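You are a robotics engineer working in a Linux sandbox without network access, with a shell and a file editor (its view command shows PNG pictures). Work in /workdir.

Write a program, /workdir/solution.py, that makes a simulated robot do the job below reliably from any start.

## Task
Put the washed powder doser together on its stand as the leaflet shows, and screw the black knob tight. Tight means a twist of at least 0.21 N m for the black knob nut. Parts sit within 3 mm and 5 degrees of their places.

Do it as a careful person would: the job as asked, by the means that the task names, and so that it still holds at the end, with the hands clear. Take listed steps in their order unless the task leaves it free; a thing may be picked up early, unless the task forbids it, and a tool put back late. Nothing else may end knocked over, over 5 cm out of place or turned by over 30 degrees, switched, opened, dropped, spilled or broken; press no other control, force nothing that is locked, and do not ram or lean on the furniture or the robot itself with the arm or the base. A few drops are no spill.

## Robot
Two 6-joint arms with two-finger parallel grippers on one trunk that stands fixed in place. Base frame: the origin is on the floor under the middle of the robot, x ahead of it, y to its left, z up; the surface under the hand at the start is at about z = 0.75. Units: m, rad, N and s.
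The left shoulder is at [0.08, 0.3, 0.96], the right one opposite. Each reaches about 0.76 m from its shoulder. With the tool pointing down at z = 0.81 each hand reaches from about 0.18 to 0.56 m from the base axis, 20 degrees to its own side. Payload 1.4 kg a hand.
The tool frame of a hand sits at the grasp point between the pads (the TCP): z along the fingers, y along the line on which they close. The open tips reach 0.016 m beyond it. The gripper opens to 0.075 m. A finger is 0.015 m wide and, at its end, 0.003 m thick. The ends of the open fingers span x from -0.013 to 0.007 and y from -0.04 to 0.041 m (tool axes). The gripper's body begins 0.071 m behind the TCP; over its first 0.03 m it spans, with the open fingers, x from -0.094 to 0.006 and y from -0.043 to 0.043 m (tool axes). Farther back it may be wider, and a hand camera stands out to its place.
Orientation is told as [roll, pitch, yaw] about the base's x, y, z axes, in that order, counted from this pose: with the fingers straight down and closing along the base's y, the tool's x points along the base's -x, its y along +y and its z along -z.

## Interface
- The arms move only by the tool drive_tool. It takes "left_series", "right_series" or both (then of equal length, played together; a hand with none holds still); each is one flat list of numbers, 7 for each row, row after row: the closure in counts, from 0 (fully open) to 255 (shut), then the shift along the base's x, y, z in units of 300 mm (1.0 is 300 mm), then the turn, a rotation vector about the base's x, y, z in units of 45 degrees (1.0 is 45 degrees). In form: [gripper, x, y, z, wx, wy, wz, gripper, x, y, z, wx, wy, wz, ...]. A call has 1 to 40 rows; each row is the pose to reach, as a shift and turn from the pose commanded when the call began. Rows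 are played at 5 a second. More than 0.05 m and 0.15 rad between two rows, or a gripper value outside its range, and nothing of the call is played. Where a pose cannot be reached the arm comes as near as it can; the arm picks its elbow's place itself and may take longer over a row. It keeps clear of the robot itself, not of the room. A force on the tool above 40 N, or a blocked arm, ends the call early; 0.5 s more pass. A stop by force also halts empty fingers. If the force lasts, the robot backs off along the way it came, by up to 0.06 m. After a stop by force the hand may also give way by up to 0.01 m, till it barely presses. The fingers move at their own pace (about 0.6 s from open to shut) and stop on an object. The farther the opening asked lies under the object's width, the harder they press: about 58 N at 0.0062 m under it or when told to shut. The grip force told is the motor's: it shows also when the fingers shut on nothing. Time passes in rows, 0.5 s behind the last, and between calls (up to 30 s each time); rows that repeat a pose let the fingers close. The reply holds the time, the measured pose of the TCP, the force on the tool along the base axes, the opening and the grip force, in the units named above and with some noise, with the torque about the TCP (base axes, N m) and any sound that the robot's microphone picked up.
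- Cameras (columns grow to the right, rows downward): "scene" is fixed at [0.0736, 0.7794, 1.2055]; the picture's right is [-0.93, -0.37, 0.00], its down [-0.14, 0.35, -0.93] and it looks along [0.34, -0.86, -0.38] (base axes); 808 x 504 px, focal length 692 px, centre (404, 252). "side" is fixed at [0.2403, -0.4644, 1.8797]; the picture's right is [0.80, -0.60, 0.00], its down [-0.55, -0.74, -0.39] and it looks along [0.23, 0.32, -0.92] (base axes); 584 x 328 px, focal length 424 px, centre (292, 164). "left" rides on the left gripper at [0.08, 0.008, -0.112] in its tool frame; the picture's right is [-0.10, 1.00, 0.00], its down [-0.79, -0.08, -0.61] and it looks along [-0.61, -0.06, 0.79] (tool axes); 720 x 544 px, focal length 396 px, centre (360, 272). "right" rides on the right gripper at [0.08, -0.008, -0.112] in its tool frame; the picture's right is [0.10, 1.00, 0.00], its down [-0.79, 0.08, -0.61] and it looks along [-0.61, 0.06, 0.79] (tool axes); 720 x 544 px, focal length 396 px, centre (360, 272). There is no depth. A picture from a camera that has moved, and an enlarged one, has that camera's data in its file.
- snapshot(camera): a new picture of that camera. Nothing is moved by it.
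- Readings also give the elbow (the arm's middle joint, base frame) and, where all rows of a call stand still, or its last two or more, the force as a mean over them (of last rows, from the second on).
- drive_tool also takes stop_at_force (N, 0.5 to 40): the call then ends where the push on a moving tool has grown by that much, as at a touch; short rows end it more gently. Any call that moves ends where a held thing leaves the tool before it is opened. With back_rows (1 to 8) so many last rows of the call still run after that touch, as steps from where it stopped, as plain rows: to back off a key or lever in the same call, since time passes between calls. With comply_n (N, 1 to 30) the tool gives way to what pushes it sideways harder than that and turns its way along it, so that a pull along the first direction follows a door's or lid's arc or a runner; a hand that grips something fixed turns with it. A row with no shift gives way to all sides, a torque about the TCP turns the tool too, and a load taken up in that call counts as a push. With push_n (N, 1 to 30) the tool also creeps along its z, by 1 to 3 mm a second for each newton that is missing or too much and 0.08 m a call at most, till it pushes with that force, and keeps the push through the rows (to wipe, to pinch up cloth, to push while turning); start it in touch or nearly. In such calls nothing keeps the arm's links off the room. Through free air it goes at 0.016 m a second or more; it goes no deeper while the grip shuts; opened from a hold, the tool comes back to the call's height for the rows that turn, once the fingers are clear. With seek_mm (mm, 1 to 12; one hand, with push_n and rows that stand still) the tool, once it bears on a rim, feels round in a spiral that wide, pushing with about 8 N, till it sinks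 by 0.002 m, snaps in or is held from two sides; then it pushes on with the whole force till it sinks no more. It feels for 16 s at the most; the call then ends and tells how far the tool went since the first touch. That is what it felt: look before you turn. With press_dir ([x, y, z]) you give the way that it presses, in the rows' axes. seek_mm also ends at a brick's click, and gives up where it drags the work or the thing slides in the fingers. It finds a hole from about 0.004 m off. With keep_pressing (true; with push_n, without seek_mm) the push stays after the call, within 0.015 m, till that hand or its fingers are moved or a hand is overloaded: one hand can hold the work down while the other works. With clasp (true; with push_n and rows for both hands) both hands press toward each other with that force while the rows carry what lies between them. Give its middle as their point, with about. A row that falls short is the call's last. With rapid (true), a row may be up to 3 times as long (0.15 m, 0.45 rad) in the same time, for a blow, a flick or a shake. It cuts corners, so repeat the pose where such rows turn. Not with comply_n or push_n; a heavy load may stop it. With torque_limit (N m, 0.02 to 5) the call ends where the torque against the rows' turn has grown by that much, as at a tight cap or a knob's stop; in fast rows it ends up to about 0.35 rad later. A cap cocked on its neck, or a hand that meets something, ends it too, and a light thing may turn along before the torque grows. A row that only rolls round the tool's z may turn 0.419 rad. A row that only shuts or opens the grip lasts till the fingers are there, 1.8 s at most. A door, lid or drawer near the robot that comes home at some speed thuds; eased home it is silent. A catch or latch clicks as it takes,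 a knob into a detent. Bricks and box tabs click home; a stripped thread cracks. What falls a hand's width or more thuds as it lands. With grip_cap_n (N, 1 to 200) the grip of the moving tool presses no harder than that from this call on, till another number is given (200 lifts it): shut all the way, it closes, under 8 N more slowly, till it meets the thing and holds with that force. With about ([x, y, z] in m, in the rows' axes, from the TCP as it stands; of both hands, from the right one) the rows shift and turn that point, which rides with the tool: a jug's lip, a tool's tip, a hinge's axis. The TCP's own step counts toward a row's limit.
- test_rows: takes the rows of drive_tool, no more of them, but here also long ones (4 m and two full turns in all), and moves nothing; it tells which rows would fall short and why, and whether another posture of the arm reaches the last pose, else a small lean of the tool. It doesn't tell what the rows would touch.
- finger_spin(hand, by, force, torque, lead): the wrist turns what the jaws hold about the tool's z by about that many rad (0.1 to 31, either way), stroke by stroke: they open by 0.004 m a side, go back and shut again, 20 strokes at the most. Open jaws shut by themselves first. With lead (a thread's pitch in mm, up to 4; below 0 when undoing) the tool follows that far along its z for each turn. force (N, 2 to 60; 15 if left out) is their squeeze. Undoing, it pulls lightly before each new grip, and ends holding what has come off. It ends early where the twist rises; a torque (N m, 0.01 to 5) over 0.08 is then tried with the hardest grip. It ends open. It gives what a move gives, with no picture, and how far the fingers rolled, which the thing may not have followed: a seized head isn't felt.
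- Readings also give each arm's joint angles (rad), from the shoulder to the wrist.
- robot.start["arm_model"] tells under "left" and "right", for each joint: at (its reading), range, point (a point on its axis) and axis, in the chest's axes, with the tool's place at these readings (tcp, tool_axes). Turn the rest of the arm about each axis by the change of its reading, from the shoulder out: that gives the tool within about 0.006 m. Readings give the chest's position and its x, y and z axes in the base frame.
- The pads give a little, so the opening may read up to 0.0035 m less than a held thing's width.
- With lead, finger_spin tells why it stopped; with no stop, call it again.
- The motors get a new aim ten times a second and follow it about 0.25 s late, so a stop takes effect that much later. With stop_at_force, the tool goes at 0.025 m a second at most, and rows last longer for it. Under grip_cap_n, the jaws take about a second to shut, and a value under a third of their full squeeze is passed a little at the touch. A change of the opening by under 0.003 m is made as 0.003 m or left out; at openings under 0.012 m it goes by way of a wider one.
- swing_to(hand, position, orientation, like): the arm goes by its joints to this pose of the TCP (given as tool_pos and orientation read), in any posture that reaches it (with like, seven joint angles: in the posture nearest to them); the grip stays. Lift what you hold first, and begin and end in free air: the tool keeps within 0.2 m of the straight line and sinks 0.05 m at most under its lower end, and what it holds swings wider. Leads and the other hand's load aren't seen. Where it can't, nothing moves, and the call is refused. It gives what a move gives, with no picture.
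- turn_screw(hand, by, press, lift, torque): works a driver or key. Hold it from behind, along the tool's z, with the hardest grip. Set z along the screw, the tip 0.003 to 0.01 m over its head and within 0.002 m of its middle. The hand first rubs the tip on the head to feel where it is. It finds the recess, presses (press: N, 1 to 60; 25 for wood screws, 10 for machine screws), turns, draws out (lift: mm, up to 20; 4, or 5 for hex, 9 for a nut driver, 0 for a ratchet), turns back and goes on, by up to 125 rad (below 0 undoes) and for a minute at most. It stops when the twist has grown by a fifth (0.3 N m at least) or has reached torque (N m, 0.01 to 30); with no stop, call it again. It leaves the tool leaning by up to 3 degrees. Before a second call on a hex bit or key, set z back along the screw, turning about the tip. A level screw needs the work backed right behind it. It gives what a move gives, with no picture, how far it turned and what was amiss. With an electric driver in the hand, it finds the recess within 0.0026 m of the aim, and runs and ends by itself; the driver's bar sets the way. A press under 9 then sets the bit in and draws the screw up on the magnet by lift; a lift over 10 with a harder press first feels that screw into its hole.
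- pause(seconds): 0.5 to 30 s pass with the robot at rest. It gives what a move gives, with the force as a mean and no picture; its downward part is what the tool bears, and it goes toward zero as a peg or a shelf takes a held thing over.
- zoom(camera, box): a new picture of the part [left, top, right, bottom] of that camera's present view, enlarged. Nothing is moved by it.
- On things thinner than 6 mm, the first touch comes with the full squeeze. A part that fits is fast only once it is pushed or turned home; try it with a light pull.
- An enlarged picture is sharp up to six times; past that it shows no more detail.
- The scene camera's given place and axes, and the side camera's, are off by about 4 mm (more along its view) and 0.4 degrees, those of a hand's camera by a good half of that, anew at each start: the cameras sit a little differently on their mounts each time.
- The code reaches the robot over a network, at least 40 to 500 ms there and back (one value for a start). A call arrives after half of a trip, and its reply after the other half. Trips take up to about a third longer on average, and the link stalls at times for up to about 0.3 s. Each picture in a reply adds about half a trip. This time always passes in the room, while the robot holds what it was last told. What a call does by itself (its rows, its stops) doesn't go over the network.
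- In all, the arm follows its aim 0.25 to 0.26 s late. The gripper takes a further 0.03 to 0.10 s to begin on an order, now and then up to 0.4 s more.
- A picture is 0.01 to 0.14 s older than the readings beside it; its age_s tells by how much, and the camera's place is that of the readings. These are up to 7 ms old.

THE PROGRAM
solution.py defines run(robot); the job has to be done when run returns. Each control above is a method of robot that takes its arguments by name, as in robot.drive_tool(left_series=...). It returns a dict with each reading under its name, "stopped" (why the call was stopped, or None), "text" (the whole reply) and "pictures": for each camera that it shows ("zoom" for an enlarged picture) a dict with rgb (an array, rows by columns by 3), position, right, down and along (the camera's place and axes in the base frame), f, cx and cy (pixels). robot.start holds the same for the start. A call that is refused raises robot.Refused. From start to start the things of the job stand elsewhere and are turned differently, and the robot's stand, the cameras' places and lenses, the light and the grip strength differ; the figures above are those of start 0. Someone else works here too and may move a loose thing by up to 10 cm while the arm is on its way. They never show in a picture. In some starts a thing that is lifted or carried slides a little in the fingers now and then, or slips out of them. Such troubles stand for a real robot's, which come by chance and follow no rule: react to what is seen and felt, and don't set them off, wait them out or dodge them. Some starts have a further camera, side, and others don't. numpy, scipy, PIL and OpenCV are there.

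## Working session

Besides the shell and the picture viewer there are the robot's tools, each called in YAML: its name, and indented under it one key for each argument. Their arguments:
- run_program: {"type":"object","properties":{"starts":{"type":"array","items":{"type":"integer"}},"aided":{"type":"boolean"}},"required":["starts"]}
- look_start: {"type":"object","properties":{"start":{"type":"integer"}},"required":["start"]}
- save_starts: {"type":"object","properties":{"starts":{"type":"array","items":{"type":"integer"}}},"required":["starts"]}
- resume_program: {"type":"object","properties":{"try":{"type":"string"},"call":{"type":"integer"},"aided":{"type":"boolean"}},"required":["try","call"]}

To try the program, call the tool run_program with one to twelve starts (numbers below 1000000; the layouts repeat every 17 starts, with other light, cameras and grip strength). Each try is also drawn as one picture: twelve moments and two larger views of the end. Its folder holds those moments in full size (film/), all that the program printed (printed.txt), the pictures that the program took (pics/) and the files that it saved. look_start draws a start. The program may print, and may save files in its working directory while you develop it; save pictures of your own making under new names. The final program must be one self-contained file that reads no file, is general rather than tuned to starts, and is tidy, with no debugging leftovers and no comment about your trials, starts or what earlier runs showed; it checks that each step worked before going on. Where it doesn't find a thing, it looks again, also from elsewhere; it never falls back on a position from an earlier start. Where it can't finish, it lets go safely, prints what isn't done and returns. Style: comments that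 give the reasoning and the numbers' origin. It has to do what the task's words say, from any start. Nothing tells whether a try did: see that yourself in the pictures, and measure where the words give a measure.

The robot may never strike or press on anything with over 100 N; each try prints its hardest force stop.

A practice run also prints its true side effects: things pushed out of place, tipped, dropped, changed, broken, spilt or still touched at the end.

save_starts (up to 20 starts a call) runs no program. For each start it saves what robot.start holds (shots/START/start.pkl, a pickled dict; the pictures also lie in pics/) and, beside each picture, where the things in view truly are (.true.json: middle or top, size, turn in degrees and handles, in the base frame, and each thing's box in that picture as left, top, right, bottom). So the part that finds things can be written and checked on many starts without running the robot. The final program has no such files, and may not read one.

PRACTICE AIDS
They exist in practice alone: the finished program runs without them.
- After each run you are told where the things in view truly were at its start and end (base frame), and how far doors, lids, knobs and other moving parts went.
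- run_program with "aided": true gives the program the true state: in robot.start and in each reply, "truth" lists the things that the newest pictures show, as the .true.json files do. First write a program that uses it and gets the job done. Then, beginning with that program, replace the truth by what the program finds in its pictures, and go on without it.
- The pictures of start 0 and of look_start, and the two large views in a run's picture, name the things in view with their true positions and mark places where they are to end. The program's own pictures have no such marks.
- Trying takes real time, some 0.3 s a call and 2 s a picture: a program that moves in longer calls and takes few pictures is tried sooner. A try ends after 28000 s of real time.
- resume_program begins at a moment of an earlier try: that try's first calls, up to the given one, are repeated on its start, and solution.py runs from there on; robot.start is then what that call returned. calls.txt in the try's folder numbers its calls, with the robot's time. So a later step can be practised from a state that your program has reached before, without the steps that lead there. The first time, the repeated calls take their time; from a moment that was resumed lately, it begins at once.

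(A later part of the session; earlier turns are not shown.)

View /workdir/runs/041_start94/film.png

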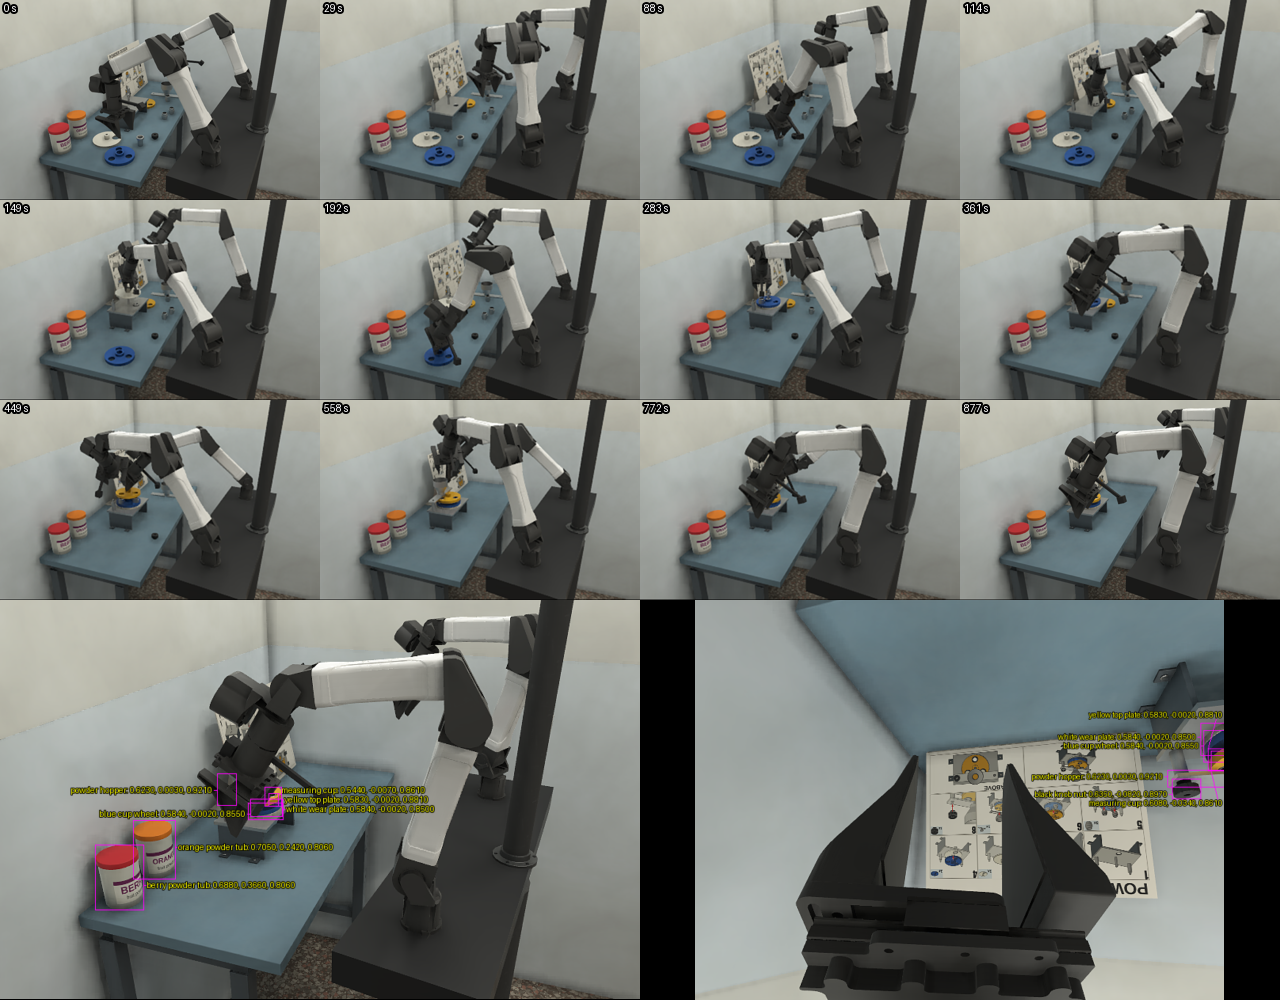

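```bash
cd /workdir && cmp solution.py runs/041_start97/solution.py && echo "same as last run"; grep -n -i "start [0-9]\|trial run\|earlier run\|debug\|todo\|#dev\|note(\|pickle\|truth\|import \|print(" solution.py; sed -n 420,745p solution.py | grep -n '#\|"""' | cut -c1-150
```

```text
same as last run
10:import collections
11:import contextlib
12:import copy
13:import functools
14:import itertools
16:import cv2
17:import numpy as np
18:from scipy.spatial import ConvexHull
2209:                print("Trying again: %s." % why)
2228:        print("The doser is put together; the knob was tightened with about %.2f N m." % job.twist)
2231:        print("Stopped: %s. Not done: %s." % (reason, ", ".join(undone)))
1:        # The edges, thinned to their crests, as the cosine and sine of twice their direction.
23:        """Pixels per metre at a point."""
27:        """The points' pixels, the edges' normals there, and how long the tangents look."""
34:        """Distance along each normal to the nearest clear edge within reach; nan without one."""
50:        """The crests smeared over blur pixels, in bytes: a clear edge comes to 50."""
57:        """For each shift of these edge points, how many of them lie on edges of their direction.
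60:        """
79:    """Which of the points no body hides from the eye."""
96:    """A copy of a view without the edges on and round these bodies and the hands."""
108:    """Points and tangents, in the body's own axes and 4 pixels apart, on the edges that the view shows.
111:    """
123:    """Move the free frames of cameras and bodies till the bodies' edges lie on the pictures'.
128:    """
145:            weight = np.clip(length / view.scale(body.middle), 0.2, 1)  # foreshortened edges crowd
165:            # A point counts as good to a pixel or more, since its neighbours' errors are alike.
177:    """All combinations of steps; each range is (reach to either side, step), or 0 for none."""
183:    """For each shift of the bodies, the share of their edges that the pictures bear out.
186:    """
187:    hits, count = np.zeros(len(shifts)), 10  # a few stray points are no match
201:    """Try a body at all these shifts (of these poses) and leave it where it matches best."""
212:    """Correct the pose of a view's camera, up to a centimetre off, by bodies whose places are known."""
218:    for hand in view.hands:  # they are known relative to the camera
223:    """The places in groups over each of which a thing looks about the same."""
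230:    """The best places, no two nearer to each other than apart."""
239:    """Those places on the table where the view shows rings like the ones on a part's top."""
255:    """Whether the colour along a ring on or in a part suits its kind, by a wide margin for tinted light."""
256:    ring = {WHITE: (8, 60), WHEEL: (12, 58), YELLOW: (12, 58), KNOB: (14, 9)}.get(kind)  # height and radius
271:    """Scores and poses for a part, the best first.  A trial is a turn and places to try for its middle."""
283:    """The trials for all the ways in which a part can rest on these places of the table."""
291:    """The trials for a part that has dropped on uneven ground, turned about as it was when it fell."""
298:    """Fit a loose part that is within reach of pose T.  Returns it, and fit()'s two figures."""
303:    # The arms sag differently from posture to posture, so even the table's height is in doubt.
310:    else:  # its turn is less certain, but a wide reach may catch reflections
324:    """The stand's pose for a camera whose own pose may still be 6 degrees off, or None.
```

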